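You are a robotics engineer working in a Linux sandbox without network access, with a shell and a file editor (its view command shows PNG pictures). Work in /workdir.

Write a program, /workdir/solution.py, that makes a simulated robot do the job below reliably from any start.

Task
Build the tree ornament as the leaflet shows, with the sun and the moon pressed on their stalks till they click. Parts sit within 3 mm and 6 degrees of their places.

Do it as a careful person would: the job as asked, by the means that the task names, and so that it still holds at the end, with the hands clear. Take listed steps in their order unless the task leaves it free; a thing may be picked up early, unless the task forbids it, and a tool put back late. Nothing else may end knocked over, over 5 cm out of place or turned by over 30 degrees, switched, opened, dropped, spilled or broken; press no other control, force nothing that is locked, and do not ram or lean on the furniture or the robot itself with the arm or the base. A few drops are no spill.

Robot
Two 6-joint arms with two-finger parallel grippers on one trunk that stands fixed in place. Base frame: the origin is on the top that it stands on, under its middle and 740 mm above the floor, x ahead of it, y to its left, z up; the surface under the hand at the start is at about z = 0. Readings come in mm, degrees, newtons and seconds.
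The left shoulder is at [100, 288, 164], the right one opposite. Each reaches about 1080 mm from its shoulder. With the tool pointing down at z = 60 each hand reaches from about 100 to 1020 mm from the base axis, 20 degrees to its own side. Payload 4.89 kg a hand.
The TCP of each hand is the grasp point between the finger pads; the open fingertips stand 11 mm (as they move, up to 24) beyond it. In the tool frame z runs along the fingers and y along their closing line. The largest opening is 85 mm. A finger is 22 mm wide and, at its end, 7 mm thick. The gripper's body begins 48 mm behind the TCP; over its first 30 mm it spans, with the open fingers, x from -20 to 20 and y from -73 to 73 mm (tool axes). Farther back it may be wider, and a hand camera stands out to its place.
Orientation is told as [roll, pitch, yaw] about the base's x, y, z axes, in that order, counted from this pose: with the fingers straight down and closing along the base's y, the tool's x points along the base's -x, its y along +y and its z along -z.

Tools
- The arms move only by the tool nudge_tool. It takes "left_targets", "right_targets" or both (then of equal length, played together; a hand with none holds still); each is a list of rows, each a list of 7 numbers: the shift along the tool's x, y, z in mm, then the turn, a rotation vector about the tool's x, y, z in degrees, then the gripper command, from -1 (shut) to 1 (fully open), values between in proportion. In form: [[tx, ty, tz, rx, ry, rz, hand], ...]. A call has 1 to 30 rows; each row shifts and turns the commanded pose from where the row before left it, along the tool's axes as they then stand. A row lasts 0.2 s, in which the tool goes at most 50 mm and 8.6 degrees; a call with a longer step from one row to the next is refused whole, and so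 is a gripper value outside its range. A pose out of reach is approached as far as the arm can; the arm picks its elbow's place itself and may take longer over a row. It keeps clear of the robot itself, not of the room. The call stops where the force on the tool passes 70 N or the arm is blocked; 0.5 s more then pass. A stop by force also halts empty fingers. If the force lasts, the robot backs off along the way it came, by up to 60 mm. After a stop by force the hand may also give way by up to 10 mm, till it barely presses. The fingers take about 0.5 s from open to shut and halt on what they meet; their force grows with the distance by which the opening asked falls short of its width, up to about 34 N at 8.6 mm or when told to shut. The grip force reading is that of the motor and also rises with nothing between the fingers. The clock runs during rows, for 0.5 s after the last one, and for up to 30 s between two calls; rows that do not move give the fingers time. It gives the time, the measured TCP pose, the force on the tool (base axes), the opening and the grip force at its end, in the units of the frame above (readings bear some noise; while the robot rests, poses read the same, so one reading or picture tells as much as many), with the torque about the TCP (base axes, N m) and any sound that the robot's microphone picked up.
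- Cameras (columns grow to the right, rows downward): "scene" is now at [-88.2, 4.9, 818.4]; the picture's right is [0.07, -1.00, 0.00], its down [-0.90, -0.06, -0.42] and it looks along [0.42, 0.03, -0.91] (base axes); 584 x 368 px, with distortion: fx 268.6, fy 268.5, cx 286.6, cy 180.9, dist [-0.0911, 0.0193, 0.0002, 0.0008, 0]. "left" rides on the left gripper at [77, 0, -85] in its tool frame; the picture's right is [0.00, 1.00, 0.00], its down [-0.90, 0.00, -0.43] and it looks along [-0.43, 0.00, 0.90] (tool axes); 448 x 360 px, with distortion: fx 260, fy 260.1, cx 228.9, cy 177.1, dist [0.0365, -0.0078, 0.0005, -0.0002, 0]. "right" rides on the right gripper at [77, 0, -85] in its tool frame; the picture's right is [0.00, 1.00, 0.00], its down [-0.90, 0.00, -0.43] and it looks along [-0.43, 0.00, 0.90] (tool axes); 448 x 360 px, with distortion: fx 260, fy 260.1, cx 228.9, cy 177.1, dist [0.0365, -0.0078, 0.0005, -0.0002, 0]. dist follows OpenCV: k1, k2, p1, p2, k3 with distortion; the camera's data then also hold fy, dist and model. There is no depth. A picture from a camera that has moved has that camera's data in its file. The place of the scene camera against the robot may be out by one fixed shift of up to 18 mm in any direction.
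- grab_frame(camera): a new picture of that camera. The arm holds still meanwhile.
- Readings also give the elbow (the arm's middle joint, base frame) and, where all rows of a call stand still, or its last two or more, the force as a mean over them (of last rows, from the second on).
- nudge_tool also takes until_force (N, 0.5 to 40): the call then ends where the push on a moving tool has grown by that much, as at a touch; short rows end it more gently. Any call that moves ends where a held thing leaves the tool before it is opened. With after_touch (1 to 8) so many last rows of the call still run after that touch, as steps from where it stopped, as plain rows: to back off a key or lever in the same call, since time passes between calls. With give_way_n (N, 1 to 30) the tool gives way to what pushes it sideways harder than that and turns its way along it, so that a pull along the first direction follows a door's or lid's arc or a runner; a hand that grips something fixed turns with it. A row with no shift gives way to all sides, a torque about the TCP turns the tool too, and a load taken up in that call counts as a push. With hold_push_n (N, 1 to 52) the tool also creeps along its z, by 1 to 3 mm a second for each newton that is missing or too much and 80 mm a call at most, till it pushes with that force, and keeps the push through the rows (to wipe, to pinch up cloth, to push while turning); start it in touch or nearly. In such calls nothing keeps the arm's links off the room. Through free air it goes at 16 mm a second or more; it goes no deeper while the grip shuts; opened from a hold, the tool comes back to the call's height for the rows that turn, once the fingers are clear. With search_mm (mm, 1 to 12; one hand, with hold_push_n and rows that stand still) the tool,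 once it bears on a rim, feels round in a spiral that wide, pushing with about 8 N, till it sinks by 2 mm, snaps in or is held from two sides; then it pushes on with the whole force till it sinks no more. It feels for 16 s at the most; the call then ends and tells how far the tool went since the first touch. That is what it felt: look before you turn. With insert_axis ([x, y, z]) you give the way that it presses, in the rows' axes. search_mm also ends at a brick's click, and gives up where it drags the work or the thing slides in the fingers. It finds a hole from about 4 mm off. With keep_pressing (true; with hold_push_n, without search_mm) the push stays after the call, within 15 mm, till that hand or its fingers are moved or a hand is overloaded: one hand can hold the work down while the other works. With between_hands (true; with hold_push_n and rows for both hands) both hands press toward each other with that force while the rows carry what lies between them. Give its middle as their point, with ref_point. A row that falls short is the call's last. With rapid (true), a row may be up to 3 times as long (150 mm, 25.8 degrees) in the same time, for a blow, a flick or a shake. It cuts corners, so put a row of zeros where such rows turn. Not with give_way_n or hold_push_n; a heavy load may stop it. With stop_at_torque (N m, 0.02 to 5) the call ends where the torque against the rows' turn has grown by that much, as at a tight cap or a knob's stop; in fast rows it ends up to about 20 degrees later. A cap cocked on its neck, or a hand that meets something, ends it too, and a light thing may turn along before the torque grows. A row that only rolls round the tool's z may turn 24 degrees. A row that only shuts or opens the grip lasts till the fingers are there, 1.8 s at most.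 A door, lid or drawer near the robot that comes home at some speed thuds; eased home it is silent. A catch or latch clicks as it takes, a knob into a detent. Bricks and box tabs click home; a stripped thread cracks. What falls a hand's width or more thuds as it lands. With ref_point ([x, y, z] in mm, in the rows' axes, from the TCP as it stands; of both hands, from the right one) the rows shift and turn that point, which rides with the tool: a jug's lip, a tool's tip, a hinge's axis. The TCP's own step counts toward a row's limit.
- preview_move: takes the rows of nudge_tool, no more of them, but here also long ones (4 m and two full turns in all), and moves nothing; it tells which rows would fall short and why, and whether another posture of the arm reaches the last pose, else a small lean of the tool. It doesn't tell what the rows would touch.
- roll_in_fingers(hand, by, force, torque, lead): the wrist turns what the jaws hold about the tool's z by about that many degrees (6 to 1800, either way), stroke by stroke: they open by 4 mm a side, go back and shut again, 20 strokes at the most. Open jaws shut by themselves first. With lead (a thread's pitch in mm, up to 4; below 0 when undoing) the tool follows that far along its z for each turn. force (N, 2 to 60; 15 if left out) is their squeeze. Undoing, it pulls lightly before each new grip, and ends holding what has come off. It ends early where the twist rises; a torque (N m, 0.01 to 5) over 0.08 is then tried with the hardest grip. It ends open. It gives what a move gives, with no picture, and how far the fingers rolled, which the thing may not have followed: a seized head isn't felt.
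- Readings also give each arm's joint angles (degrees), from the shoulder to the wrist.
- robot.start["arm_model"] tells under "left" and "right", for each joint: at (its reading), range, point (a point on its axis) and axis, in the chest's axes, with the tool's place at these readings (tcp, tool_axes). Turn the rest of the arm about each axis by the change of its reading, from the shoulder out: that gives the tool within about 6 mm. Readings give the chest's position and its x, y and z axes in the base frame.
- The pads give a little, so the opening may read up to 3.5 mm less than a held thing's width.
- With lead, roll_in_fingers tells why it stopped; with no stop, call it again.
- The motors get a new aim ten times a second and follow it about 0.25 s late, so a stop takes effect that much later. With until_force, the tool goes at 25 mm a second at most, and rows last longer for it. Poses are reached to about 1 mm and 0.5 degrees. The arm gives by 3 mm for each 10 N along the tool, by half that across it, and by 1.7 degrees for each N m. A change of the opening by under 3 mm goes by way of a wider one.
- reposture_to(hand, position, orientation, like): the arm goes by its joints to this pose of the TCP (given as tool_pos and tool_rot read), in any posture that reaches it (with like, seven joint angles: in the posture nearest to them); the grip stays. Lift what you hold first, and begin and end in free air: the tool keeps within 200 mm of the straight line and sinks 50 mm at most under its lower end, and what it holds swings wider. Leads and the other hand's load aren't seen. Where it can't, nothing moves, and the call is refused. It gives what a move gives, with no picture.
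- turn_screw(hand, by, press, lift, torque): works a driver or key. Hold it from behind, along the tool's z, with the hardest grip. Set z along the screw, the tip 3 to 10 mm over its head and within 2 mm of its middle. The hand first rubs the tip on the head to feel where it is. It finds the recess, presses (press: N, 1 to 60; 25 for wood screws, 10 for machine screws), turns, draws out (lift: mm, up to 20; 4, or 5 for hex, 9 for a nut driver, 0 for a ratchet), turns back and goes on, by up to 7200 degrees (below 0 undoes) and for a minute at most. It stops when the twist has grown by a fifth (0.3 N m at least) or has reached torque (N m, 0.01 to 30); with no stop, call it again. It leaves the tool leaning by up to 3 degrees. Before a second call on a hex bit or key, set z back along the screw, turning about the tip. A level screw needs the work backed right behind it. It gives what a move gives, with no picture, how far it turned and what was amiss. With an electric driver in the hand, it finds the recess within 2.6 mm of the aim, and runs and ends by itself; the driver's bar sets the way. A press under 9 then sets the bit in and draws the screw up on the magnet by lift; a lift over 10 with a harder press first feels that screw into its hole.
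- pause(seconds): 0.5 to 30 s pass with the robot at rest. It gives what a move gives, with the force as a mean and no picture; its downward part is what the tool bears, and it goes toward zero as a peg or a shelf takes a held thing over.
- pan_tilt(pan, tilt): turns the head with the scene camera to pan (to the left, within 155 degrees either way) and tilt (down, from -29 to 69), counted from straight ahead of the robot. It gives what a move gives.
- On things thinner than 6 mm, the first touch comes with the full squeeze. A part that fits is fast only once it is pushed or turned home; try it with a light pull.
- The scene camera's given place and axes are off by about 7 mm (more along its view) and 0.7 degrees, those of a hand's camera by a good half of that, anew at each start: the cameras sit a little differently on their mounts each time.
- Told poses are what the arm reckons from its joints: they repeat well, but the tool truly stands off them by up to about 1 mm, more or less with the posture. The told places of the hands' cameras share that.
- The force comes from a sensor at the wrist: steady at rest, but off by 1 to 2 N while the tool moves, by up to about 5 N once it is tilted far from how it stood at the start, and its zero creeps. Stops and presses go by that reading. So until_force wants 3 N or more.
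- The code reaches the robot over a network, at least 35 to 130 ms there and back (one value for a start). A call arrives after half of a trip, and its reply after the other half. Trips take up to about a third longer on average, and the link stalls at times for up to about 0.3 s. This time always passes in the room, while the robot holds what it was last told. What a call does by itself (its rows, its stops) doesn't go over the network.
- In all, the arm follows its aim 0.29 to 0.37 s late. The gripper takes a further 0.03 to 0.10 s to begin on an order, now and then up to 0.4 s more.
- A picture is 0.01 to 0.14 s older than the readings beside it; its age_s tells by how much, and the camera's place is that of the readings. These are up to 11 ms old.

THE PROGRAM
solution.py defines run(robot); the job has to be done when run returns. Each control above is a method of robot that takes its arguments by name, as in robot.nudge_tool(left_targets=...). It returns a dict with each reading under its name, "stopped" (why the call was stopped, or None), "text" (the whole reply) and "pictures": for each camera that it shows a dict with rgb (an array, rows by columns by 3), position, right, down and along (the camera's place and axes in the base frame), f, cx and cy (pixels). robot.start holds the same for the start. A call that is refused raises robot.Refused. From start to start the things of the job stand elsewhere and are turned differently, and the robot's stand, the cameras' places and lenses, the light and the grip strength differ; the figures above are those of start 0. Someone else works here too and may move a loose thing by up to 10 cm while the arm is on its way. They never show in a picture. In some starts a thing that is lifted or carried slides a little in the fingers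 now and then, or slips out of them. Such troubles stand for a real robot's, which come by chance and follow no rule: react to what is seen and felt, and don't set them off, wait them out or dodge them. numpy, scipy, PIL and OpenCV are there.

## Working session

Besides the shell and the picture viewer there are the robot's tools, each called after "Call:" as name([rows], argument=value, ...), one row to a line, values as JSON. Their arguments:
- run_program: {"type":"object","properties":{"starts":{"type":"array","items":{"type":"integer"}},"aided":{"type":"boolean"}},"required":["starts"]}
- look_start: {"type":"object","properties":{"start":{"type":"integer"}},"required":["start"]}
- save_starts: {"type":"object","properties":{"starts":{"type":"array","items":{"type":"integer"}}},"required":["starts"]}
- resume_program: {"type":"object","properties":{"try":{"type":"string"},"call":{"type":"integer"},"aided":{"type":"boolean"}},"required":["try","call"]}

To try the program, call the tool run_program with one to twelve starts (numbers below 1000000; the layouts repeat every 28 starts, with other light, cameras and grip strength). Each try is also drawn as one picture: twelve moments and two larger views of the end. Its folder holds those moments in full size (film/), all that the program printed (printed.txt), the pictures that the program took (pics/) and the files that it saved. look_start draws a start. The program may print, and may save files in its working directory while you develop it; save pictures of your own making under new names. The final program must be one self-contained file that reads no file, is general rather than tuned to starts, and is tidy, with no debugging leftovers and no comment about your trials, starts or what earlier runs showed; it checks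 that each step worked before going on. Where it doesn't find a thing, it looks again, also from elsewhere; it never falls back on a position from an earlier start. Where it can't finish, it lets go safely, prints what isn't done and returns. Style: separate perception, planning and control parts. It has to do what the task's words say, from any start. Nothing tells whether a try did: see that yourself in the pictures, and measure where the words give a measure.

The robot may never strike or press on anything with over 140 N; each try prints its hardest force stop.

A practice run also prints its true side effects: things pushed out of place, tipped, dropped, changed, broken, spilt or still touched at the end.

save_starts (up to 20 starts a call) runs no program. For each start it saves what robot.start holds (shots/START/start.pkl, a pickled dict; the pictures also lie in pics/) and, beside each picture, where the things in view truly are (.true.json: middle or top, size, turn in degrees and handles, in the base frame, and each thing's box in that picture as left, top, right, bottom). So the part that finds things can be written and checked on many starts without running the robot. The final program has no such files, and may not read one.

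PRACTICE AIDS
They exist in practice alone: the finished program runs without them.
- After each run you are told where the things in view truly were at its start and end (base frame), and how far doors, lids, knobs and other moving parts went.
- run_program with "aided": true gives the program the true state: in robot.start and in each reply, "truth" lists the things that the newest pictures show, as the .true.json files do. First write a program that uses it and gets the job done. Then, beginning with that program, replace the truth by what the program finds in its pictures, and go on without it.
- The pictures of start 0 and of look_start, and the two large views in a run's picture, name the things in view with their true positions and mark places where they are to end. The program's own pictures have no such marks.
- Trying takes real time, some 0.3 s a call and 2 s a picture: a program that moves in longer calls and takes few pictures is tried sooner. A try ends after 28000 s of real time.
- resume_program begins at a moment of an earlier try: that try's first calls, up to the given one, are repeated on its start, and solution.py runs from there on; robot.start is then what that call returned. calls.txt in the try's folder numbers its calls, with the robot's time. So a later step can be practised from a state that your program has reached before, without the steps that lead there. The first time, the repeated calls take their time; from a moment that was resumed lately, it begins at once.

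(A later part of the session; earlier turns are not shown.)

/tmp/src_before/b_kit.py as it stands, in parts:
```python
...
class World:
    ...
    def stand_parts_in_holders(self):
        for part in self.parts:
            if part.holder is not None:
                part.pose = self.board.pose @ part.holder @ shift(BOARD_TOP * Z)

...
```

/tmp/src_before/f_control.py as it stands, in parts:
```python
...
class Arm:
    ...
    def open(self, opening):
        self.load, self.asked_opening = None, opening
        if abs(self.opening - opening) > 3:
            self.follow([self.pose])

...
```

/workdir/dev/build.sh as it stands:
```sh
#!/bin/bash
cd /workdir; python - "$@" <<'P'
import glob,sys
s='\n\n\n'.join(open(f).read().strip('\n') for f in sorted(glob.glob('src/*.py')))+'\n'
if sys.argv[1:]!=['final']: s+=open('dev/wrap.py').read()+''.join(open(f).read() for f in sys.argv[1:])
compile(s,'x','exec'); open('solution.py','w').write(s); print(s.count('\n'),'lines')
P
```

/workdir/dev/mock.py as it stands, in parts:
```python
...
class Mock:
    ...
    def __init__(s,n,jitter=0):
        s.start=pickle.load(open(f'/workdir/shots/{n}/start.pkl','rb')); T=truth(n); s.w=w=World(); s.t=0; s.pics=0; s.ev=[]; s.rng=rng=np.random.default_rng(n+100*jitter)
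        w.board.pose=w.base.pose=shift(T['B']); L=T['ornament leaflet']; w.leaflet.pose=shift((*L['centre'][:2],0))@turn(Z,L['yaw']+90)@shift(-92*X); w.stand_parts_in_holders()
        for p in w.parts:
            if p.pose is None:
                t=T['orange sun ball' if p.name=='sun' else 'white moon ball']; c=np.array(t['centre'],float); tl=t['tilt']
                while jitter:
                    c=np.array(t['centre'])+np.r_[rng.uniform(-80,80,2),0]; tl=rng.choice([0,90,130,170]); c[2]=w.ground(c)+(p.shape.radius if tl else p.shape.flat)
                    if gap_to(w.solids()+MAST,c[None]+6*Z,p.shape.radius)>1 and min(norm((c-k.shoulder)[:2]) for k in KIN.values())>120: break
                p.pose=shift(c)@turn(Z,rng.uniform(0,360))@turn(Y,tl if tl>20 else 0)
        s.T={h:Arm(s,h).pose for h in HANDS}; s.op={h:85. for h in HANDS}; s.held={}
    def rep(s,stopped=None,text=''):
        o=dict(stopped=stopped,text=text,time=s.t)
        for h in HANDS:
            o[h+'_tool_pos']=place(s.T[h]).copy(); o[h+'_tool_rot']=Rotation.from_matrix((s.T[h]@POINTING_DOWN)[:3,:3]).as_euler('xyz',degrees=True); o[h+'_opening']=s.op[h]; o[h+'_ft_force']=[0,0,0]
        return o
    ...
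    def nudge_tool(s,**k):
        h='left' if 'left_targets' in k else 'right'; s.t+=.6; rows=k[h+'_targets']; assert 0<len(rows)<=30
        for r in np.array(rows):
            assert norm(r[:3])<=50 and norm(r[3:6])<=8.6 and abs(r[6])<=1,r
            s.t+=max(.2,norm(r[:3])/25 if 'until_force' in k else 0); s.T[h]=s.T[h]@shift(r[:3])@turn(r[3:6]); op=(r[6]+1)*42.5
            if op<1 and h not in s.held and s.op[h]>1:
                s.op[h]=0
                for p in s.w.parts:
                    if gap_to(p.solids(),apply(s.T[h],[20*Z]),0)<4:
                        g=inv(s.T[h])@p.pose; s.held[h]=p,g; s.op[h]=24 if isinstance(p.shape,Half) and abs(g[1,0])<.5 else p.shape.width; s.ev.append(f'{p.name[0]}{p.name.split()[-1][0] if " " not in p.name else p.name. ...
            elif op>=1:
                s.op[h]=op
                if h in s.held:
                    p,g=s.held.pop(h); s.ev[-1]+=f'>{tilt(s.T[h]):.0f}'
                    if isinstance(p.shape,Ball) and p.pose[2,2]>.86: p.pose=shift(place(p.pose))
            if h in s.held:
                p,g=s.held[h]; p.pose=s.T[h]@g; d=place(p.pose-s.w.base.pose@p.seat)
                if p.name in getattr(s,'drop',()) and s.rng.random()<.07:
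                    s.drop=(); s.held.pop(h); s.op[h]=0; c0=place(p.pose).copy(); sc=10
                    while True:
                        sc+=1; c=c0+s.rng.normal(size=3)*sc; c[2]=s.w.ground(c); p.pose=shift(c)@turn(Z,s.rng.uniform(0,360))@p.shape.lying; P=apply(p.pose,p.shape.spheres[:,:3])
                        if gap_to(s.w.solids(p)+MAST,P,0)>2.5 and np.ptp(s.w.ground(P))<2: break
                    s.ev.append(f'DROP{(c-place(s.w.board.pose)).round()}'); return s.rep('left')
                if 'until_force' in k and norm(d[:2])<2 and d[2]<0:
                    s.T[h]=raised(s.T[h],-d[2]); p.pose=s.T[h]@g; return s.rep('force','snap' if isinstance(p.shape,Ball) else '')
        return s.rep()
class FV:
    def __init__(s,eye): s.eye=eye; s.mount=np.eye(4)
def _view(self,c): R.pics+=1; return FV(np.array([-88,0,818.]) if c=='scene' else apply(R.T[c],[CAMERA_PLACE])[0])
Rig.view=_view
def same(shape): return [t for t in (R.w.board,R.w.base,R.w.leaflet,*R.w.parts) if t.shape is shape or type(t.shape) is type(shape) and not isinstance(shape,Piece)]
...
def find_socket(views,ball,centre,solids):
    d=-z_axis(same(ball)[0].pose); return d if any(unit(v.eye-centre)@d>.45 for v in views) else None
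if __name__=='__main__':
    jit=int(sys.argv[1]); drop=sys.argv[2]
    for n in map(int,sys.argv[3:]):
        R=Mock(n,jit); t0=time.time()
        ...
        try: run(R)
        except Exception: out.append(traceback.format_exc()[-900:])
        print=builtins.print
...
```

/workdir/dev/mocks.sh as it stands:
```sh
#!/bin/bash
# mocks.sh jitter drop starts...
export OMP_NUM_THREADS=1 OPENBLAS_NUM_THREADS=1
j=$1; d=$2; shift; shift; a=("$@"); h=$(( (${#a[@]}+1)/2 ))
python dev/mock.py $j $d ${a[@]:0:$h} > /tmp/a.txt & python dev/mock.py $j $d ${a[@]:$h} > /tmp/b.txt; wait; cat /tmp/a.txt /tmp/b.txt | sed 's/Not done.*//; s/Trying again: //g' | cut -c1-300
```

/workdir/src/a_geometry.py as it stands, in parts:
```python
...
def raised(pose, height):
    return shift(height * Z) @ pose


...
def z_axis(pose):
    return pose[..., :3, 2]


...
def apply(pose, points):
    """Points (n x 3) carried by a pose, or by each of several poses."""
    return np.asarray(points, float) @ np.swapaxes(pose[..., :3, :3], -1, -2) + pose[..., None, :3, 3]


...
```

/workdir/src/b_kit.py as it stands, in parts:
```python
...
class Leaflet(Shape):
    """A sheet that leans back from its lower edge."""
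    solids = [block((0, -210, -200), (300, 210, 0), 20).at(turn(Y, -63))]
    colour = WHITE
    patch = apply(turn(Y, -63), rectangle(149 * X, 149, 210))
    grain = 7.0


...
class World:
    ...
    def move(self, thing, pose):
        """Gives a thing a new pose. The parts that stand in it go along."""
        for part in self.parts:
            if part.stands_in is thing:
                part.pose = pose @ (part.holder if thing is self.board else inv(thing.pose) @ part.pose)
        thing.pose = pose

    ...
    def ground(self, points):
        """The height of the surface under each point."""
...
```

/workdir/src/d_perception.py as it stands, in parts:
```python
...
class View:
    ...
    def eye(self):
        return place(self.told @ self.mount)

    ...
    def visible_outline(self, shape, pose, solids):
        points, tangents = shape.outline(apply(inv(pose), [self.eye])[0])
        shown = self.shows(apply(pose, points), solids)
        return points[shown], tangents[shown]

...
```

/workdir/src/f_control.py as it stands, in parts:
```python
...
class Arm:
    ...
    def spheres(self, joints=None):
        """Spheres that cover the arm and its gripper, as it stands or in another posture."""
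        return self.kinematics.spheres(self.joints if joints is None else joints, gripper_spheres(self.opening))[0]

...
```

```bash
cd /workdir && python - <<'P'
s=open('dev/mock.py').read()
s=s.replace("w.stand_parts_in_holders()","w.move(w.board,w.board.pose)")
s=s.replace("""                if 'until_force' in k and norm(d[:2])<2""","""                if k.get('until_force')==4:
                    P=apply(p.pose,p.shape.spheres[:,:3]); lo=(P[:,2]-(p.shape.radius-1 if isinstance(p.shape,Ball) else 0)-s.w.ground(P)).min()
                    if lo<0: s.T[h]=raised(s.T[h],-lo); p.pose=s.T[h]@g; return s.rep('force')
                if 'until_force' in k and norm(d[:2])<2""")
s=s.replace("""    d=-z_axis(same(ball)[0].pose); return""","""    d=-z_axis(same(ball)[0].pose)
    if any(p.shape is ball and abs(g[1,2])>.75 for p,g in R.held.values()): return None
    if R.held: R.ev.append('INSP'+str([(apply(inv(R.T[list(R.held)[0]]),[v.eye])[0]).round() for v in views]).replace('array','').replace(' ',''))
    return""")
open('dev/mock.py','w').write(s)
P
time dev/mocks.sh 0 - $(seq 0 27)
```

```text
0 sim 137 cpu 3 pics 24 ss:l12>12 in <module>
    try: run(R)
         ~~~^^^
  File "/workdir/src/g_job.py", line 335, in run
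    builder.mount(part)
    ~~~~~~~~~~~~~^^^^^^
  File "/workdir/src/g_job.py", line 310, in mount
    self.attempt(part)
    ~~~~~~~~~~~~^^^^^^
  File "/workdir/src/g_job.py", line 302, in attempt
    arm = self.pick(part)
  File "/workdir/src/g_job.py", line 208, in pick
    self.take(arm, part, shift(place(part.pose) - planned_for) @ tool, rise)
    ~~~~~~~~~^^^^^^^^^^^^^^^^^^^^^^^^^^^^^^^^^^^^^^^^^^^^^^^^^^^^^^^^^^^^^^^
  File "/workdir/src/g_job.py", line 185, in take
    self.surveyor.check_unmoved(arm, part)
    ~~~~~~~~~~~~~~~~~~~~~~~~~~~^^^^^^^^^^^
  File "/workdir/src/g_job.py", line 87, in check_unmoved
    if len(view.visible_outline(part.shape, part.pose, self.world.solids(part))[0]) > 30:
           ^^^^^^^^^^^^^^^^^^^^
AttributeError: 'FV' object has no attribute 'visible_outline'

1 sim 133 cpu 3 pics 24 in <module>
    try: run(R)
         ~~~^^^
  File "/workdir/src/g_job.py", line 335, in run
    builder.mount(part)
    ~~~~~~~~~~~~~^^^^^^
  File "/workdir/src/g_job.py", line 310, in mount
    self.attempt(part)
    ~~~~~~~~~~~~^^^^^^
  File "/workdir/src/g_job.py", line 302, in attempt
    arm = self.pick(part)
  File "/workdir/src/g_job.py", line 208, in pick
    self.take(arm, part, shift(place(part.pose) - planned_for) @ tool, rise)
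    ~~~~~~~~~^^^^^^^^^^^^^^^^^^^^^^^^^^^^^^^^^^^^^^^^^^^^^^^^^^^^^^^^^^^^^^^
  File "/workdir/src/g_job.py", line 185, in take
    self.surveyor.check_unmoved(arm, part)
    ~~~~~~~~~~~~~~~~~~~~~~~~~~~^^^^^^^^^^^
  File "/workdir/src/g_job.py", line 87, in check_unmoved
    if len(view.visible_outline(part.shape, part.pose, self.world.solids(part))[0]) > 30:
           ^^^^^^^^^^^^^^^^^^^^
AttributeError: 'FV' object has no attribute 'visible_outline'

2 sim 127 cpu 4 pics 24 in <module>
    try: run(R)
         ~~~^^^
  File "/workdir/src/g_job.py", line 335, in run
    builder.mount(part)
    ~~~~~~~~~~~~~^^^^^^
  File "/workdir/src/g_job.py", line 310, in mount
    self.attempt(part)
    ~~~~~~~~~~~~^^^^^^
  File "/workdir/src/g_job.py", line 302, in attempt
    arm = self.pick(part)
  File "/workdir/src/g_job.py", line 208, in pick
    self.take(arm, part, shift(place(part.pose) - planned_for) @ tool, rise)
    ~~~~~~~~~^^^^^^^^^^^^^^^^^^^^^^^^^^^^^^^^^^^^^^^^^^^^^^^^^^^^^^^^^^^^^^^
  File "/workdir/src/g_job.py", line 185, in take
    self.surveyor.check_unmoved(arm, part)
    ~~~~~~~~~~~~~~~~~~~~~~~~~~~^^^^^^^^^^^
  File "/workdir/src/g_job.py", line 87, in check_unmoved
    if len(view.visible_outline(part.shape, part.pose, self.world.solids(part))[0]) > 30:
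           ^^^^^^^^^^^^^^^^^^^^
AttributeError: 'FV' object has no attribute 'visible_outline'

3 sim 142 cpu 3 pics 24 ss:l12>12 in <module>
    try: run(R)
         ~~~^^^
  File "/workdir/src/g_job.py", line 335, in run
    builder.mount(part)
    ~~~~~~~~~~~~~^^^^^^
  File "/workdir/src/g_job.py", line 310, in mount
    self.attempt(part)
    ~~~~~~~~~~~~^^^^^^
  File "/workdir/src/g_job.py", line 302, in attempt
    arm = self.pick(part)
  File "/workdir/src/g_job.py", line 208, in pick
    self.take(arm, part, shift(place(part.pose) - planned_for) @ tool, rise)
    ~~~~~~~~~^^^^^^^^^^^^^^^^^^^^^^^^^^^^^^^^^^^^^^^^^^^^^^^^^^^^^^^^^^^^^^^
  File "/workdir/src/g_job.py", line 185, in take
    self.surveyor.check_unmoved(arm, part)
    ~~~~~~~~~~~~~~~~~~~~~~~~~~~^^^^^^^^^^^
  File "/workdir/src/g_job.py", line 87, in check_unmoved
    if len(view.visible_outline(part.shape, part.pose, self.world.solids(part))[0]) > 30:
           ^^^^^^^^^^^^^^^^^^^^
AttributeError: 'FV' object has no attribute 'visible_outline'

4 sim 136 cpu 3 pics 24 ss:l12>12 in <module>
    try: run(R)
         ~~~^^^
  File "/workdir/src/g_job.py", line 335, in run
    builder.mount(part)
    ~~~~~~~~~~~~~^^^^^^
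  File "/workdir/src/g_job.py", line 310, in mount
    self.attempt(part)
    ~~~~~~~~~~~~^^^^^^
  File "/workdir/src/g_job.py", line 302, in attempt
    arm = self.pick(part)
  File "/workdir/src/g_job.py", line 208, in pick
    self.take(arm, part, shift(place(part.pose) - planned_for) @ tool, rise)
    ~~~~~~~~~^^^^^^^^^^^^^^^^^^^^^^^^^^^^^^^^^^^^^^^^^^^^^^^^^^^^^^^^^^^^^^^
  File "/workdir/src/g_job.py", line 185, in take
    self.surveyor.check_unmoved(arm, part)
    ~~~~~~~~~~~~~~~~~~~~~~~~~~~^^^^^^^^^^^
  File "/workdir/src/g_job.py", line 87, in check_unmoved
    if len(view.visible_outline(part.shape, part.pose, self.world.solids(part))[0]) > 30:
           ^^^^^^^^^^^^^^^^^^^^
AttributeError: 'FV' object has no attribute 'visible_outline'

5 sim 134 cpu 3 pics 24 ss:l12>12 in <module>
    try: run(R)
         ~~~^^^
  File "/workdir/src/g_job.py", line 335, in run
    builder.mount(part)
    ~~~~~~~~~~~~~^^^^^^
  File "/workdir/src/g_job.py", line 310, in mount
    self.attempt(part)
    ~~~~~~~~~~~~^^^^^^
  File "/workdir/src/g_job.py", line 302, in attempt
    arm = self.pick(part)
  File "/workdir/src/g_job.py", line 208, in pick
    self.take(arm, part, shift(place(part.pose) - planned_for) @ tool, rise)
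    ~~~~~~~~~^^^^^^^^^^^^^^^^^^^^^^^^^^^^^^^^^^^^^^^^^^^^^^^^^^^^^^^^^^^^^^^
  File "/workdir/src/g_job.py", line 185, in take
    self.surveyor.check_unmoved(arm, part)
    ~~~~~~~~~~~~~~~~~~~~~~~~~~~^^^^^^^^^^^
  File "/workdir/src/g_job.py", line 87, in check_unmoved
    if len(view.visible_outline(part.shape, part.pose, self.world.solids(part))[0]) > 30:
           ^^^^^^^^^^^^^^^^^^^^
AttributeError: 'FV' object has no attribute 'visible_outline'

6 sim 133 cpu 3 pics 24 in <module>
    try: run(R)
         ~~~^^^
  File "/workdir/src/g_job.py", line 335, in run
    builder.mount(part)
    ~~~~~~~~~~~~~^^^^^^
  File "/workdir/src/g_job.py", line 310, in mount
    self.attempt(part)
    ~~~~~~~~~~~~^^^^^^
  File "/workdir/src/g_job.py", line 302, in attempt
    arm = self.pick(part)
  File "/workdir/src/g_job.py", line 208, in pick
    self.take(arm, part, shift(place(part.pose) - planned_for) @ tool, rise)
    ~~~~~~~~~^^^^^^^^^^^^^^^^^^^^^^^^^^^^^^^^^^^^^^^^^^^^^^^^^^^^^^^^^^^^^^^
  File "/workdir/src/g_job.py", line 185, in take
    self.surveyor.check_unmoved(arm, part)
    ~~~~~~~~~~~~~~~~~~~~~~~~~~~^^^^^^^^^^^
  File "/workdir/src/g_job.py", line 87, in check_unmoved
    if len(view.visible_outline(part.shape, part.pose, self.world.solids(part))[0]) > 30:
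           ^^^^^^^^^^^^^^^^^^^^
AttributeError: 'FV' object has no attribute 'visible_outline'

7 sim 137 cpu 11 pics 24 in <module>
    try: run(R)
         ~~~^^^
  File "/workdir/src/g_job.py", line 335, in run
    builder.mount(part)
    ~~~~~~~~~~~~~^^^^^^
  File "/workdir/src/g_job.py", line 310, in mount
    self.attempt(part)
    ~~~~~~~~~~~~^^^^^^
  File "/workdir/src/g_job.py", line 302, in attempt
    arm = self.pick(part)
  File "/workdir/src/g_job.py", line 208, in pick
    self.take(arm, part, shift(place(part.pose) - planned_for) @ tool, rise)
    ~~~~~~~~~^^^^^^^^^^^^^^^^^^^^^^^^^^^^^^^^^^^^^^^^^^^^^^^^^^^^^^^^^^^^^^^
  File "/workdir/src/g_job.py", line 185, in take
    self.surveyor.check_unmoved(arm, part)
    ~~~~~~~~~~~~~~~~~~~~~~~~~~~^^^^^^^^^^^
  File "/workdir/src/g_job.py", line 87, in check_unmoved
    if len(view.visible_outline(part.shape, part.pose, self.world.solids(part))[0]) > 30:
           ^^^^^^^^^^^^^^^^^^^^
AttributeError: 'FV' object has no attribute 'visible_outline'

8 sim 132 cpu 3 pics 24 in <module>
    try: run(R)
         ~~~^^^
  File "/workdir/src/g_job.py", line 335, in run
    builder.mount(part)
    ~~~~~~~~~~~~~^^^^^^
  File "/workdir/src/g_job.py", line 310, in mount
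    self.attempt(part)
    ~~~~~~~~~~~~^^^^^^
  File "/workdir/src/g_job.py", line 302, in attempt
    arm = self.pick(part)
  File "/workdir/src/g_job.py", line 208, in pick
    self.take(arm, part, shift(place(part.pose) - planned_for) @ tool, rise)
    ~~~~~~~~~^^^^^^^^^^^^^^^^^^^^^^^^^^^^^^^^^^^^^^^^^^^^^^^^^^^^^^^^^^^^^^^
  File "/workdir/src/g_job.py", line 185, in take
    self.surveyor.check_unmoved(arm, part)
    ~~~~~~~~~~~~~~~~~~~~~~~~~~~^^^^^^^^^^^
  File "/workdir/src/g_job.py", line 87, in check_unmoved
    if len(view.visible_outline(part.shape, part.pose, self.world.solids(part))[0]) > 30:
           ^^^^^^^^^^^^^^^^^^^^
AttributeError: 'FV' object has no attribute 'visible_outline'

9 sim 133 cpu 3 pics 24 ss:l12>12 in <module>
    try: run(R)
         ~~~^^^
  File "/workdir/src/g_job.py", line 335, in run
    builder.mount(part)
    ~~~~~~~~~~~~~^^^^^^
  File "/workdir/src/g_job.py", line 310, in mount
    self.attempt(part)
    ~~~~~~~~~~~~^^^^^^
  File "/workdir/src/g_job.py", line 302, in attempt
    arm = self.pick(part)
  File "/workdir/src/g_job.py", line 208, in pick
    self.take(arm, part, shift(place(part.pose) - planned_for) @ tool, rise)
    ~~~~~~~~~^^^^^^^^^^^^^^^^^^^^^^^^^^^^^^^^^^^^^^^^^^^^^^^^^^^^^^^^^^^^^^^
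  File "/workdir/src/g_job.py", line 185, in take
    self.surveyor.check_unmoved(arm, part)
    ~~~~~~~~~~~~~~~~~~~~~~~~~~~^^^^^^^^^^^
  File "/workdir/src/g_job.py", line 87, in check_unmoved
    if len(view.visible_outline(part.shape, part.pose, self.world.solids(part))[0]) > 30:
           ^^^^^^^^^^^^^^^^^^^^
AttributeError: 'FV' object has no attribute 'visible_outline'

10 sim 275 cpu 58 pics 59 no hand can get at the moon. Giving up: the moon could not be seated. 
11 sim 127 cpu 3 pics 24 in <module>
    try: run(R)
         ~~~^^^
  File "/workdir/src/g_job.py", line 335, in run
    builder.mount(part)
    ~~~~~~~~~~~~~^^^^^^
  File "/workdir/src/g_job.py", line 310, in mount
    self.attempt(part)
    ~~~~~~~~~~~~^^^^^^
  File "/workdir/src/g_job.py", line 302, in attempt
    arm = self.pick(part)
  File "/workdir/src/g_job.py", line 208, in pick
    self.take(arm, part, shift(place(part.pose) - planned_for) @ tool, rise)
    ~~~~~~~~~^^^^^^^^^^^^^^^^^^^^^^^^^^^^^^^^^^^^^^^^^^^^^^^^^^^^^^^^^^^^^^^
  File "/workdir/src/g_job.py", line 185, in take
    self.surveyor.check_unmoved(arm, part)
    ~~~~~~~~~~~~~~~~~~~~~~~~~~~^^^^^^^^^^^
  File "/workdir/src/g_job.py", line 87, in check_unmoved
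    if len(view.visible_outline(part.shape, part.pose, self.world.solids(part))[0]) > 30:
           ^^^^^^^^^^^^^^^^^^^^
AttributeError: 'FV' object has no attribute 'visible_outline'

12 sim 129 cpu 3 pics 24 in <module>
    try: run(R)
         ~~~^^^
  File "/workdir/src/g_job.py", line 335, in run
    builder.mount(part)
    ~~~~~~~~~~~~~^^^^^^
  File "/workdir/src/g_job.py", line 310, in mount
    self.attempt(part)
    ~~~~~~~~~~~~^^^^^^
  File "/workdir/src/g_job.py", line 302, in attempt
    arm = self.pick(part)
  File "/workdir/src/g_job.py", line 208, in pick
    self.take(arm, part, shift(place(part.pose) - planned_for) @ tool, rise)
    ~~~~~~~~~^^^^^^^^^^^^^^^^^^^^^^^^^^^^^^^^^^^^^^^^^^^^^^^^^^^^^^^^^^^^^^^
  File "/workdir/src/g_job.py", line 185, in take
    self.surveyor.check_unmoved(arm, part)
    ~~~~~~~~~~~~~~~~~~~~~~~~~~~^^^^^^^^^^^
  File "/workdir/src/g_job.py", line 87, in check_unmoved
    if len(view.visible_outline(part.shape, part.pose, self.world.solids(part))[0]) > 30:
           ^^^^^^^^^^^^^^^^^^^^
AttributeError: 'FV' object has no attribute 'visible_outline'

13 sim 133 cpu 3 pics 24 in <module>
    try: run(R)
         ~~~^^^
  File "/workdir/src/g_job.py", line 335, in run
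    builder.mount(part)
    ~~~~~~~~~~~~~^^^^^^
  File "/workdir/src/g_job.py", line 310, in mount
    self.attempt(part)
    ~~~~~~~~~~~~^^^^^^
  File "/workdir/src/g_job.py", line 302, in attempt
    arm = self.pick(part)
  File "/workdir/src/g_job.py", line 208, in pick
    self.take(arm, part, shift(place(part.pose) - planned_for) @ tool, rise)
    ~~~~~~~~~^^^^^^^^^^^^^^^^^^^^^^^^^^^^^^^^^^^^^^^^^^^^^^^^^^^^^^^^^^^^^^^
  File "/workdir/src/g_job.py", line 185, in take
    self.surveyor.check_unmoved(arm, part)
    ~~~~~~~~~~~~~~~~~~~~~~~~~~~^^^^^^^^^^^
  File "/workdir/src/g_job.py", line 87, in check_unmoved
    if len(view.visible_outline(part.shape, part.pose, self.world.solids(part))[0]) > 30:
           ^^^^^^^^^^^^^^^^^^^^
AttributeError: 'FV' object has no attribute 'visible_outline'

14 sim 139 cpu 3 pics 24 ss:l12>12 in <module>
    try: run(R)
         ~~~^^^
  File "/workdir/src/g_job.py", line 335, in run
    builder.mount(part)
    ~~~~~~~~~~~~~^^^^^^
  File "/workdir/src/g_job.py", line 310, in mount
    self.attempt(part)
    ~~~~~~~~~~~~^^^^^^
  File "/workdir/src/g_job.py", line 302, in attempt
    arm = self.pick(part)
  File "/workdir/src/g_job.py", line 208, in pick
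    self.take(arm, part, shift(place(part.pose) - planned_for) @ tool, rise)
    ~~~~~~~~~^^^^^^^^^^^^^^^^^^^^^^^^^^^^^^^^^^^^^^^^^^^^^^^^^^^^^^^^^^^^^^^
  File "/workdir/src/g_job.py", line 185, in take
    self.surveyor.check_unmoved(arm, part)
    ~~~~~~~~~~~~~~~~~~~~~~~~~~~^^^^^^^^^^^
  File "/workdir/src/g_job.py", line 87, in check_unmoved
    if len(view.visible_outline(part.shape, part.pose, self.world.solids(part))[0]) > 30:
           ^^^^^^^^^^^^^^^^^^^^
AttributeError: 'FV' object has no attribute 'visible_outline'

15 sim 139 cpu 3 pics 24 ss:l12>12 in <module>
    try: run(R)
         ~~~^^^
  File "/workdir/src/g_job.py", line 335, in run
    builder.mount(part)
    ~~~~~~~~~~~~~^^^^^^
  File "/workdir/src/g_job.py", line 310, in mount
    self.attempt(part)
    ~~~~~~~~~~~~^^^^^^
  File "/workdir/src/g_job.py", line 302, in attempt
    arm = self.pick(part)
  File "/workdir/src/g_job.py", line 208, in pick
    self.take(arm, part, shift(place(part.pose) - planned_for) @ tool, rise)
    ~~~~~~~~~^^^^^^^^^^^^^^^^^^^^^^^^^^^^^^^^^^^^^^^^^^^^^^^^^^^^^^^^^^^^^^^
  File "/workdir/src/g_job.py", line 185, in take
    self.surveyor.check_unmoved(arm, part)
    ~~~~~~~~~~~~~~~~~~~~~~~~~~~^^^^^^^^^^^
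  File "/workdir/src/g_job.py", line 87, in check_unmoved
    if len(view.visible_outline(part.shape, part.pose, self.world.solids(part))[0]) > 30:
           ^^^^^^^^^^^^^^^^^^^^
AttributeError: 'FV' object has no attribute 'visible_outline'

16 sim 134 cpu 3 pics 24 ls:r12>12 in <module>
    try: run(R)
         ~~~^^^
  File "/workdir/src/g_job.py", line 335, in run
    builder.mount(part)
    ~~~~~~~~~~~~~^^^^^^
  File "/workdir/src/g_job.py", line 310, in mount
    self.attempt(part)
    ~~~~~~~~~~~~^^^^^^
  File "/workdir/src/g_job.py", line 302, in attempt
    arm = self.pick(part)
  File "/workdir/src/g_job.py", line 208, in pick
    self.take(arm, part, shift(place(part.pose) - planned_for) @ tool, rise)
    ~~~~~~~~~^^^^^^^^^^^^^^^^^^^^^^^^^^^^^^^^^^^^^^^^^^^^^^^^^^^^^^^^^^^^^^^
  File "/workdir/src/g_job.py", line 185, in take
    self.surveyor.check_unmoved(arm, part)
    ~~~~~~~~~~~~~~~~~~~~~~~~~~~^^^^^^^^^^^
  File "/workdir/src/g_job.py", line 87, in check_unmoved
    if len(view.visible_outline(part.shape, part.pose, self.world.solids(part))[0]) > 30:
           ^^^^^^^^^^^^^^^^^^^^
AttributeError: 'FV' object has no attribute 'visible_outline'

17 sim 135 cpu 3 pics 24 ss:l12>12 in <module>
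    try: run(R)
         ~~~^^^
  File "/workdir/src/g_job.py", line 335, in run
    builder.mount(part)
    ~~~~~~~~~~~~~^^^^^^
  File "/workdir/src/g_job.py", line 310, in mount
    self.attempt(part)
    ~~~~~~~~~~~~^^^^^^
  File "/workdir/src/g_job.py", line 302, in attempt
    arm = self.pick(part)
  File "/workdir/src/g_job.py", line 208, in pick
    self.take(arm, part, shift(place(part.pose) - planned_for) @ tool, rise)
    ~~~~~~~~~^^^^^^^^^^^^^^^^^^^^^^^^^^^^^^^^^^^^^^^^^^^^^^^^^^^^^^^^^^^^^^^
  File "/workdir/src/g_job.py", line 185, in take
    self.surveyor.check_unmoved(arm, part)
    ~~~~~~~~~~~~~~~~~~~~~~~~~~~^^^^^^^^^^^
  File "/workdir/src/g_job.py", line 87, in check_unmoved
    if len(view.visible_outline(part.shape, part.pose, self.world.solids(part))[0]) > 30:
           ^^^^^^^^^^^^^^^^^^^^
AttributeError: 'FV' object has no attribute 'visible_outline'

18 sim 130 cpu 3 pics 24 in <module>
    try: run(R)
         ~~~^^^
  File "/workdir/src/g_job.py", line 335, in run
    builder.mount(part)
    ~~~~~~~~~~~~~^^^^^^
  File "/workdir/src/g_job.py", line 310, in mount
    self.attempt(part)
    ~~~~~~~~~~~~^^^^^^
  File "/workdir/src/g_job.py", line 302, in attempt
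    arm = self.pick(part)
  File "/workdir/src/g_job.py", line 208, in pick
    self.take(arm, part, shift(place(part.pose) - planned_for) @ tool, rise)
    ~~~~~~~~~^^^^^^^^^^^^^^^^^^^^^^^^^^^^^^^^^^^^^^^^^^^^^^^^^^^^^^^^^^^^^^^
  File "/workdir/src/g_job.py", line 185, in take
    self.surveyor.check_unmoved(arm, part)
    ~~~~~~~~~~~~~~~~~~~~~~~~~~~^^^^^^^^^^^
  File "/workdir/src/g_job.py", line 87, in check_unmoved
    if len(view.visible_outline(part.shape, part.pose, self.world.solids(part))[0]) > 30:
           ^^^^^^^^^^^^^^^^^^^^
AttributeError: 'FV' object has no attribute 'visible_outline'

19 sim 139 cpu 4 pics 24 ss:l12>12 in <module>
    try: run(R)
         ~~~^^^
  File "/workdir/src/g_job.py", line 335, in run
    builder.mount(part)
    ~~~~~~~~~~~~~^^^^^^
  File "/workdir/src/g_job.py", line 310, in mount
    self.attempt(part)
    ~~~~~~~~~~~~^^^^^^
  File "/workdir/src/g_job.py", line 302, in attempt
    arm = self.pick(part)
  File "/workdir/src/g_job.py", line 208, in pick
    self.take(arm, part, shift(place(part.pose) - planned_for) @ tool, rise)
    ~~~~~~~~~^^^^^^^^^^^^^^^^^^^^^^^^^^^^^^^^^^^^^^^^^^^^^^^^^^^^^^^^^^^^^^^
  File "/workdir/src/g_job.py", line 185, in take
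    self.surveyor.check_unmoved(arm, part)
    ~~~~~~~~~~~~~~~~~~~~~~~~~~~^^^^^^^^^^^
  File "/workdir/src/g_job.py", line 87, in check_unmoved
    if len(view.visible_outline(part.shape, part.pose, self.world.solids(part))[0]) > 30:
           ^^^^^^^^^^^^^^^^^^^^
AttributeError: 'FV' object has no attribute 'visible_outline'

20 sim 162 cpu 8 pics 27 ss:l12>12 in <module>
    try: run(R)
         ~~~^^^
  File "/workdir/src/g_job.py", line 335, in run
    builder.mount(part)
    ~~~~~~~~~~~~~^^^^^^
  File "/workdir/src/g_job.py", line 310, in mount
    self.attempt(part)
    ~~~~~~~~~~~~^^^^^^
  File "/workdir/src/g_job.py", line 302, in attempt
    arm = self.pick(part)
  File "/workdir/src/g_job.py", line 208, in pick
    self.take(arm, part, shift(place(part.pose) - planned_for) @ tool, rise)
    ~~~~~~~~~^^^^^^^^^^^^^^^^^^^^^^^^^^^^^^^^^^^^^^^^^^^^^^^^^^^^^^^^^^^^^^^
  File "/workdir/src/g_job.py", line 185, in take
    self.surveyor.check_unmoved(arm, part)
    ~~~~~~~~~~~~~~~~~~~~~~~~~~~^^^^^^^^^^^
  File "/workdir/src/g_job.py", line 87, in check_unmoved
    if len(view.visible_outline(part.shape, part.pose, self.world.solids(part))[0]) > 30:
           ^^^^^^^^^^^^^^^^^^^^
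AttributeError: 'FV' object has no attribute 'visible_outline'

21 sim 132 cpu 3 pics 24 ls:r12>12 in <module>
    try: run(R)
         ~~~^^^
  File "/workdir/src/g_job.py", line 335, in run
    builder.mount(part)
    ~~~~~~~~~~~~~^^^^^^
  File "/workdir/src/g_job.py", line 310, in mount
    self.attempt(part)
    ~~~~~~~~~~~~^^^^^^
  File "/workdir/src/g_job.py", line 302, in attempt
    arm = self.pick(part)
  File "/workdir/src/g_job.py", line 208, in pick
    self.take(arm, part, shift(place(part.pose) - planned_for) @ tool, rise)
    ~~~~~~~~~^^^^^^^^^^^^^^^^^^^^^^^^^^^^^^^^^^^^^^^^^^^^^^^^^^^^^^^^^^^^^^^
  File "/workdir/src/g_job.py", line 185, in take
    self.surveyor.check_unmoved(arm, part)
    ~~~~~~~~~~~~~~~~~~~~~~~~~~~^^^^^^^^^^^
  File "/workdir/src/g_job.py", line 87, in check_unmoved
    if len(view.visible_outline(part.shape, part.pose, self.world.solids(part))[0]) > 30:
           ^^^^^^^^^^^^^^^^^^^^
AttributeError: 'FV' object has no attribute 'visible_outline'

22 sim 129 cpu 3 pics 24 ls:r12>12 in <module>
    try: run(R)
         ~~~^^^
  File "/workdir/src/g_job.py", line 335, in run
    builder.mount(part)
    ~~~~~~~~~~~~~^^^^^^
  File "/workdir/src/g_job.py", line 310, in mount
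    self.attempt(part)
    ~~~~~~~~~~~~^^^^^^
  File "/workdir/src/g_job.py", line 302, in attempt
    arm = self.pick(part)
  File "/workdir/src/g_job.py", line 208, in pick
    self.take(arm, part, shift(place(part.pose) - planned_for) @ tool, rise)
    ~~~~~~~~~^^^^^^^^^^^^^^^^^^^^^^^^^^^^^^^^^^^^^^^^^^^^^^^^^^^^^^^^^^^^^^^
  File "/workdir/src/g_job.py", line 185, in take
    self.surveyor.check_unmoved(arm, part)
    ~~~~~~~~~~~~~~~~~~~~~~~~~~~^^^^^^^^^^^
  File "/workdir/src/g_job.py", line 87, in check_unmoved
    if len(view.visible_outline(part.shape, part.pose, self.world.solids(part))[0]) > 30:
           ^^^^^^^^^^^^^^^^^^^^
AttributeError: 'FV' object has no attribute 'visible_outline'

23 sim 128 cpu 3 pics 24 in <module>
    try: run(R)
         ~~~^^^
  File "/workdir/src/g_job.py", line 335, in run
    builder.mount(part)
    ~~~~~~~~~~~~~^^^^^^
  File "/workdir/src/g_job.py", line 310, in mount
    self.attempt(part)
    ~~~~~~~~~~~~^^^^^^
  File "/workdir/src/g_job.py", line 302, in attempt
    arm = self.pick(part)
  File "/workdir/src/g_job.py", line 208, in pick
    self.take(arm, part, shift(place(part.pose) - planned_for) @ tool, rise)
    ~~~~~~~~~^^^^^^^^^^^^^^^^^^^^^^^^^^^^^^^^^^^^^^^^^^^^^^^^^^^^^^^^^^^^^^^
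  File "/workdir/src/g_job.py", line 185, in take
    self.surveyor.check_unmoved(arm, part)
    ~~~~~~~~~~~~~~~~~~~~~~~~~~~^^^^^^^^^^^
  File "/workdir/src/g_job.py", line 87, in check_unmoved
    if len(view.visible_outline(part.shape, part.pose, self.world.solids(part))[0]) > 30:
           ^^^^^^^^^^^^^^^^^^^^
AttributeError: 'FV' object has no attribute 'visible_outline'

24 sim 131 cpu 4 pics 24 in <module>
    try: run(R)
         ~~~^^^
  File "/workdir/src/g_job.py", line 335, in run
    builder.mount(part)
    ~~~~~~~~~~~~~^^^^^^
  File "/workdir/src/g_job.py", line 310, in mount
    self.attempt(part)
    ~~~~~~~~~~~~^^^^^^
  File "/workdir/src/g_job.py", line 302, in attempt
    arm = self.pick(part)
  File "/workdir/src/g_job.py", line 208, in pick
    self.take(arm, part, shift(place(part.pose) - planned_for) @ tool, rise)
    ~~~~~~~~~^^^^^^^^^^^^^^^^^^^^^^^^^^^^^^^^^^^^^^^^^^^^^^^^^^^^^^^^^^^^^^^
  File "/workdir/src/g_job.py", line 185, in take
    self.surveyor.check_unmoved(arm, part)
    ~~~~~~~~~~~~~~~~~~~~~~~~~~~^^^^^^^^^^^
  File "/workdir/src/g_job.py", line 87, in check_unmoved
    if len(view.visible_outline(part.shape, part.pose, self.world.solids(part))[0]) > 30:
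           ^^^^^^^^^^^^^^^^^^^^
AttributeError: 'FV' object has no attribute 'visible_outline'

25 sim 134 cpu 4 pics 24 ls:r12>12 in <module>
    try: run(R)
         ~~~^^^
  File "/workdir/src/g_job.py", line 335, in run
    builder.mount(part)
    ~~~~~~~~~~~~~^^^^^^
  File "/workdir/src/g_job.py", line 310, in mount
    self.attempt(part)
    ~~~~~~~~~~~~^^^^^^
  File "/workdir/src/g_job.py", line 302, in attempt
    arm = self.pick(part)
  File "/workdir/src/g_job.py", line 208, in pick
    self.take(arm, part, shift(place(part.pose) - planned_for) @ tool, rise)
    ~~~~~~~~~^^^^^^^^^^^^^^^^^^^^^^^^^^^^^^^^^^^^^^^^^^^^^^^^^^^^^^^^^^^^^^^
  File "/workdir/src/g_job.py", line 185, in take
    self.surveyor.check_unmoved(arm, part)
    ~~~~~~~~~~~~~~~~~~~~~~~~~~~^^^^^^^^^^^
  File "/workdir/src/g_job.py", line 87, in check_unmoved
    if len(view.visible_outline(part.shape, part.pose, self.world.solids(part))[0]) > 30:
           ^^^^^^^^^^^^^^^^^^^^
AttributeError: 'FV' object has no attribute 'visible_outline'

26 sim 138 cpu 3 pics 24 ss:l12>12 in <module>
    try: run(R)
         ~~~^^^
  File "/workdir/src/g_job.py", line 335, in run
    builder.mount(part)
    ~~~~~~~~~~~~~^^^^^^
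  File "/workdir/src/g_job.py", line 310, in mount
    self.attempt(part)
    ~~~~~~~~~~~~^^^^^^
  File "/workdir/src/g_job.py", line 302, in attempt
    arm = self.pick(part)
  File "/workdir/src/g_job.py", line 208, in pick
    self.take(arm, part, shift(place(part.pose) - planned_for) @ tool, rise)
    ~~~~~~~~~^^^^^^^^^^^^^^^^^^^^^^^^^^^^^^^^^^^^^^^^^^^^^^^^^^^^^^^^^^^^^^^
  File "/workdir/src/g_job.py", line 185, in take
    self.surveyor.check_unmoved(arm, part)
    ~~~~~~~~~~~~~~~~~~~~~~~~~~~^^^^^^^^^^^
  File "/workdir/src/g_job.py", line 87, in check_unmoved
    if len(view.visible_outline(part.shape, part.pose, self.world.solids(part))[0]) > 30:
           ^^^^^^^^^^^^^^^^^^^^
AttributeError: 'FV' object has no attribute 'visible_outline'

27 sim 131 cpu 3 pics 24 in <module>
    try: run(R)
         ~~~^^^
  File "/workdir/src/g_job.py", line 335, in run
    builder.mount(part)
    ~~~~~~~~~~~~~^^^^^^
  File "/workdir/src/g_job.py", line 310, in mount
    self.attempt(part)
    ~~~~~~~~~~~~^^^^^^
  File "/workdir/src/g_job.py", line 302, in attempt
    arm = self.pick(part)
  File "/workdir/src/g_job.py", line 208, in pick
    self.take(arm, part, shift(place(part.pose) - planned_for) @ tool, rise)
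    ~~~~~~~~~^^^^^^^^^^^^^^^^^^^^^^^^^^^^^^^^^^^^^^^^^^^^^^^^^^^^^^^^^^^^^^^
  File "/workdir/src/g_job.py", line 185, in take
    self.surveyor.check_unmoved(arm, part)
    ~~~~~~~~~~~~~~~~~~~~~~~~~~~^^^^^^^^^^^
  File "/workdir/src/g_job.py", line 87, in check_unmoved
    if len(view.visible_outline(part.shape, part.pose, self.world.solids(part))[0]) > 30:
           ^^^^^^^^^^^^^^^^^^^^
AttributeError: 'FV' object has no attribute 'visible_outline'

real	1m49.593s
user	2m40.674s
sys	0m0.842s
```

```bash
cd /workdir && python - <<'P'
s=open('dev/mock.py').read()
s=s.replace("s.eye=eye; s.mount=np.eye(4)\n","s.eye=eye; s.mount=np.eye(4)\n    def visible_outline(s,*a): return [np.zeros(40)]\n")
s=s.replace("out.append(traceback.format_exc()[-900:])","out.append(' '.join(traceback.format_exc().split())[-220:])")
open('dev/mock.py','w').write(s)
P
sed -i 's/(300, 210, 0), 20).at/(300, 210, 0), 8).at/' src/b_kit.py; dev/mocks.sh 0 - 10 19 5 23
```

```text
10 sim 488 cpu 16 pics 72 mm:r65>12 mm:r40 INSP[([76.,12.,158.]),([-113.,4.,134.])]>43 the moon has to be taken another way.
19 sim 479 cpu 15 pics 67 ss:l12>12 mm:r31 INSP[([75.,12.,157.]),([-114.,4.,133.])]>31 ss:r7>7
5 sim 477 cpu 13 pics 67 ss:l12>12 mm:l10 INSP[([-78.,12.,159.]),([78.,12.,159.])]>10
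23 sim 547 cpu 17 pics 79 mm:r62>24 mm:r55 INSP[([74.,12.,159.]),([-115.,4.,135.])]>36 ss:l41>60 ss:l20 INSP[([-75.,12.,156.]),([82.,12.,156.])]>20 the moon has to be taken another way. the sun has to be taken another way.
```

```bash
cd /workdir && sed -i "s/    if R.held: R.ev.append('INSP'.*/    if R.held: R.ev[-1]+='I'/" dev/mock.py && sed -i "s/c=np.array(t\['centre'\],float); tl=t\['tilt'\]/c=np.array(t['centre'],float); tl=t['tilt']; c[2]-=(tl<20)/" dev/mock.py && sed -i 's/s\/Trying again: \/\/g/s\/Trying again: \/\/g; s\/the [a-z]* has to be taken another way.\/\/g; s\/ [sl]s:[lr]12>12\/\//' dev/mocks.sh && dev/mocks.sh 0 - $(seq 0 27) | awk 'NF>7'; for k in 0 1 4 5 7 9; do dev/mocks.sh 0 $k 1 4; done
```

```text
0 sim 438 cpu 13 pics 65 ss:l3>3
2 sim 483 cpu 15 pics 72 ss:l0>60 ss:l26I>11 
5 sim 459 cpu 15 pics 65 mm:l15>15
6 sim 434 cpu 13 pics 65 ss:l4>4
7 sim 497 cpu 35 pics 72 mm:r52>36 mm:l33I>43 tr:r10>10 
8 sim 439 cpu 18 pics 65 mm:r2>2 ss:l21>21
10 sim 489 cpu 22 pics 72 mm:r63>24 mm:r34I>33 
11 sim 432 cpu 18 pics 65 mm:r4>4
15 sim 457 cpu 13 pics 65 mm:r6>6 ss:r5>5
16 sim 454 cpu 13 pics 65 tr:r10>10
17 sim 461 cpu 13 pics 66 mm:r0I>0
18 sim 423 cpu 13 pics 65 mm:l4>4
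19 sim 479 cpu 20 pics 68 mm:l14>14 ss:r5>5
20 sim 469 cpu 19 pics 68 mm:r5>5
21 sim 543 cpu 16 pics 77 mm:l2>2 ss:r10>60 ss:r25>24 ss:r18I>23 tr:r10>10 
22 sim 432 cpu 14 pics 65 mm:l6>6 tr:r10>10
23 sim 547 cpu 23 pics 79 mm:r58>24 mm:r59I>32 ss:l43>60 ss:l9I>9  
24 sim 438 cpu 18 pics 65 mm:r6>6 ss:r5>5
25 sim 446 cpu 20 pics 65 mm:r13>13 tr:r10>10
26 sim 456 cpu 16 pics 65 mm:l3>3
27 sim 429 cpu 16 pics 65 mm:l6>6 ss:l1>1
1 sim 181 cpu 7 pics 39 ss:l0 DROP[-40. 266.  14.] the short stalk slipped out of the fingers. no hand can get at the short stalk. Giving up: the short stalk could not be seated. 
4 sim 446 cpu 17 pics 65
1 sim 128 cpu 4 pics 21 ls:r0 DROP[ -40. -324.   14.] the long stalk slipped out of the fingers. there is no room for the hand. Giving up: the long stalk could not be seated. 
4 sim 446 cpu 17 pics 65
1 sim 322 cpu 14 pics 65 sw:l0 DROP[-82. 107.  16.] the short wooden half slipped out of the fingers. no hand can get at the short wooden half. Giving up: the short wooden half could not be seated. 
4 sim 446 cpu 17 pics 65
1 sim 498 cpu 20 pics 74 rw:l0 DROP[ 13. 107.  40.] rw:l0 rw:r0>90>0 the right wooden half slipped out of the fingers.
4 sim 446 cpu 17 pics 65
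1 sim 385 cpu 20 pics 59 tr:r0 DROP[-245. -208.    0.] the teal resin half slipped out of the fingers. there is no clear way for the arm. Giving up: the teal resin half could not be seated. 
4 sim 446 cpu 16 pics 65
1 sim 490 cpu 21 pics 74 rr:r0 DROP[ 219. -273.    0.] rr:r0 rr:l30>90>30 the right resin half slipped out of the fingers.
4 sim 532 cpu 25 pics 91 rr:r0 DROP[  11. -122.   40.] the right resin half slipped out of the fingers. no hand can get at the right resin half. Giving up: the right resin half could not be seated. /workdir/src/f_control.py:46: UserWarning: Gimbal lock detected. Setting third angle to zero since it is not possible to uniquely determine all angles.
  reply = self.robot.nudge_tool(**{f"{self.hand}_targets": rows[first:first + self.MOST_ROWS]}, **options)
/workdir/src/f_control.py:46: UserWarning: Gimbal lock detected. Setting third angle to zero since it is not possible to uniquely determine all angles.
  reply = self.robot.nudge_tool(**{f"{self.hand}_targets": rows[first:first + self.MOST_ROWS]}, **options)
```

```bash
cd /workdir && dev/build.sh
```

```text
1555 lines
```

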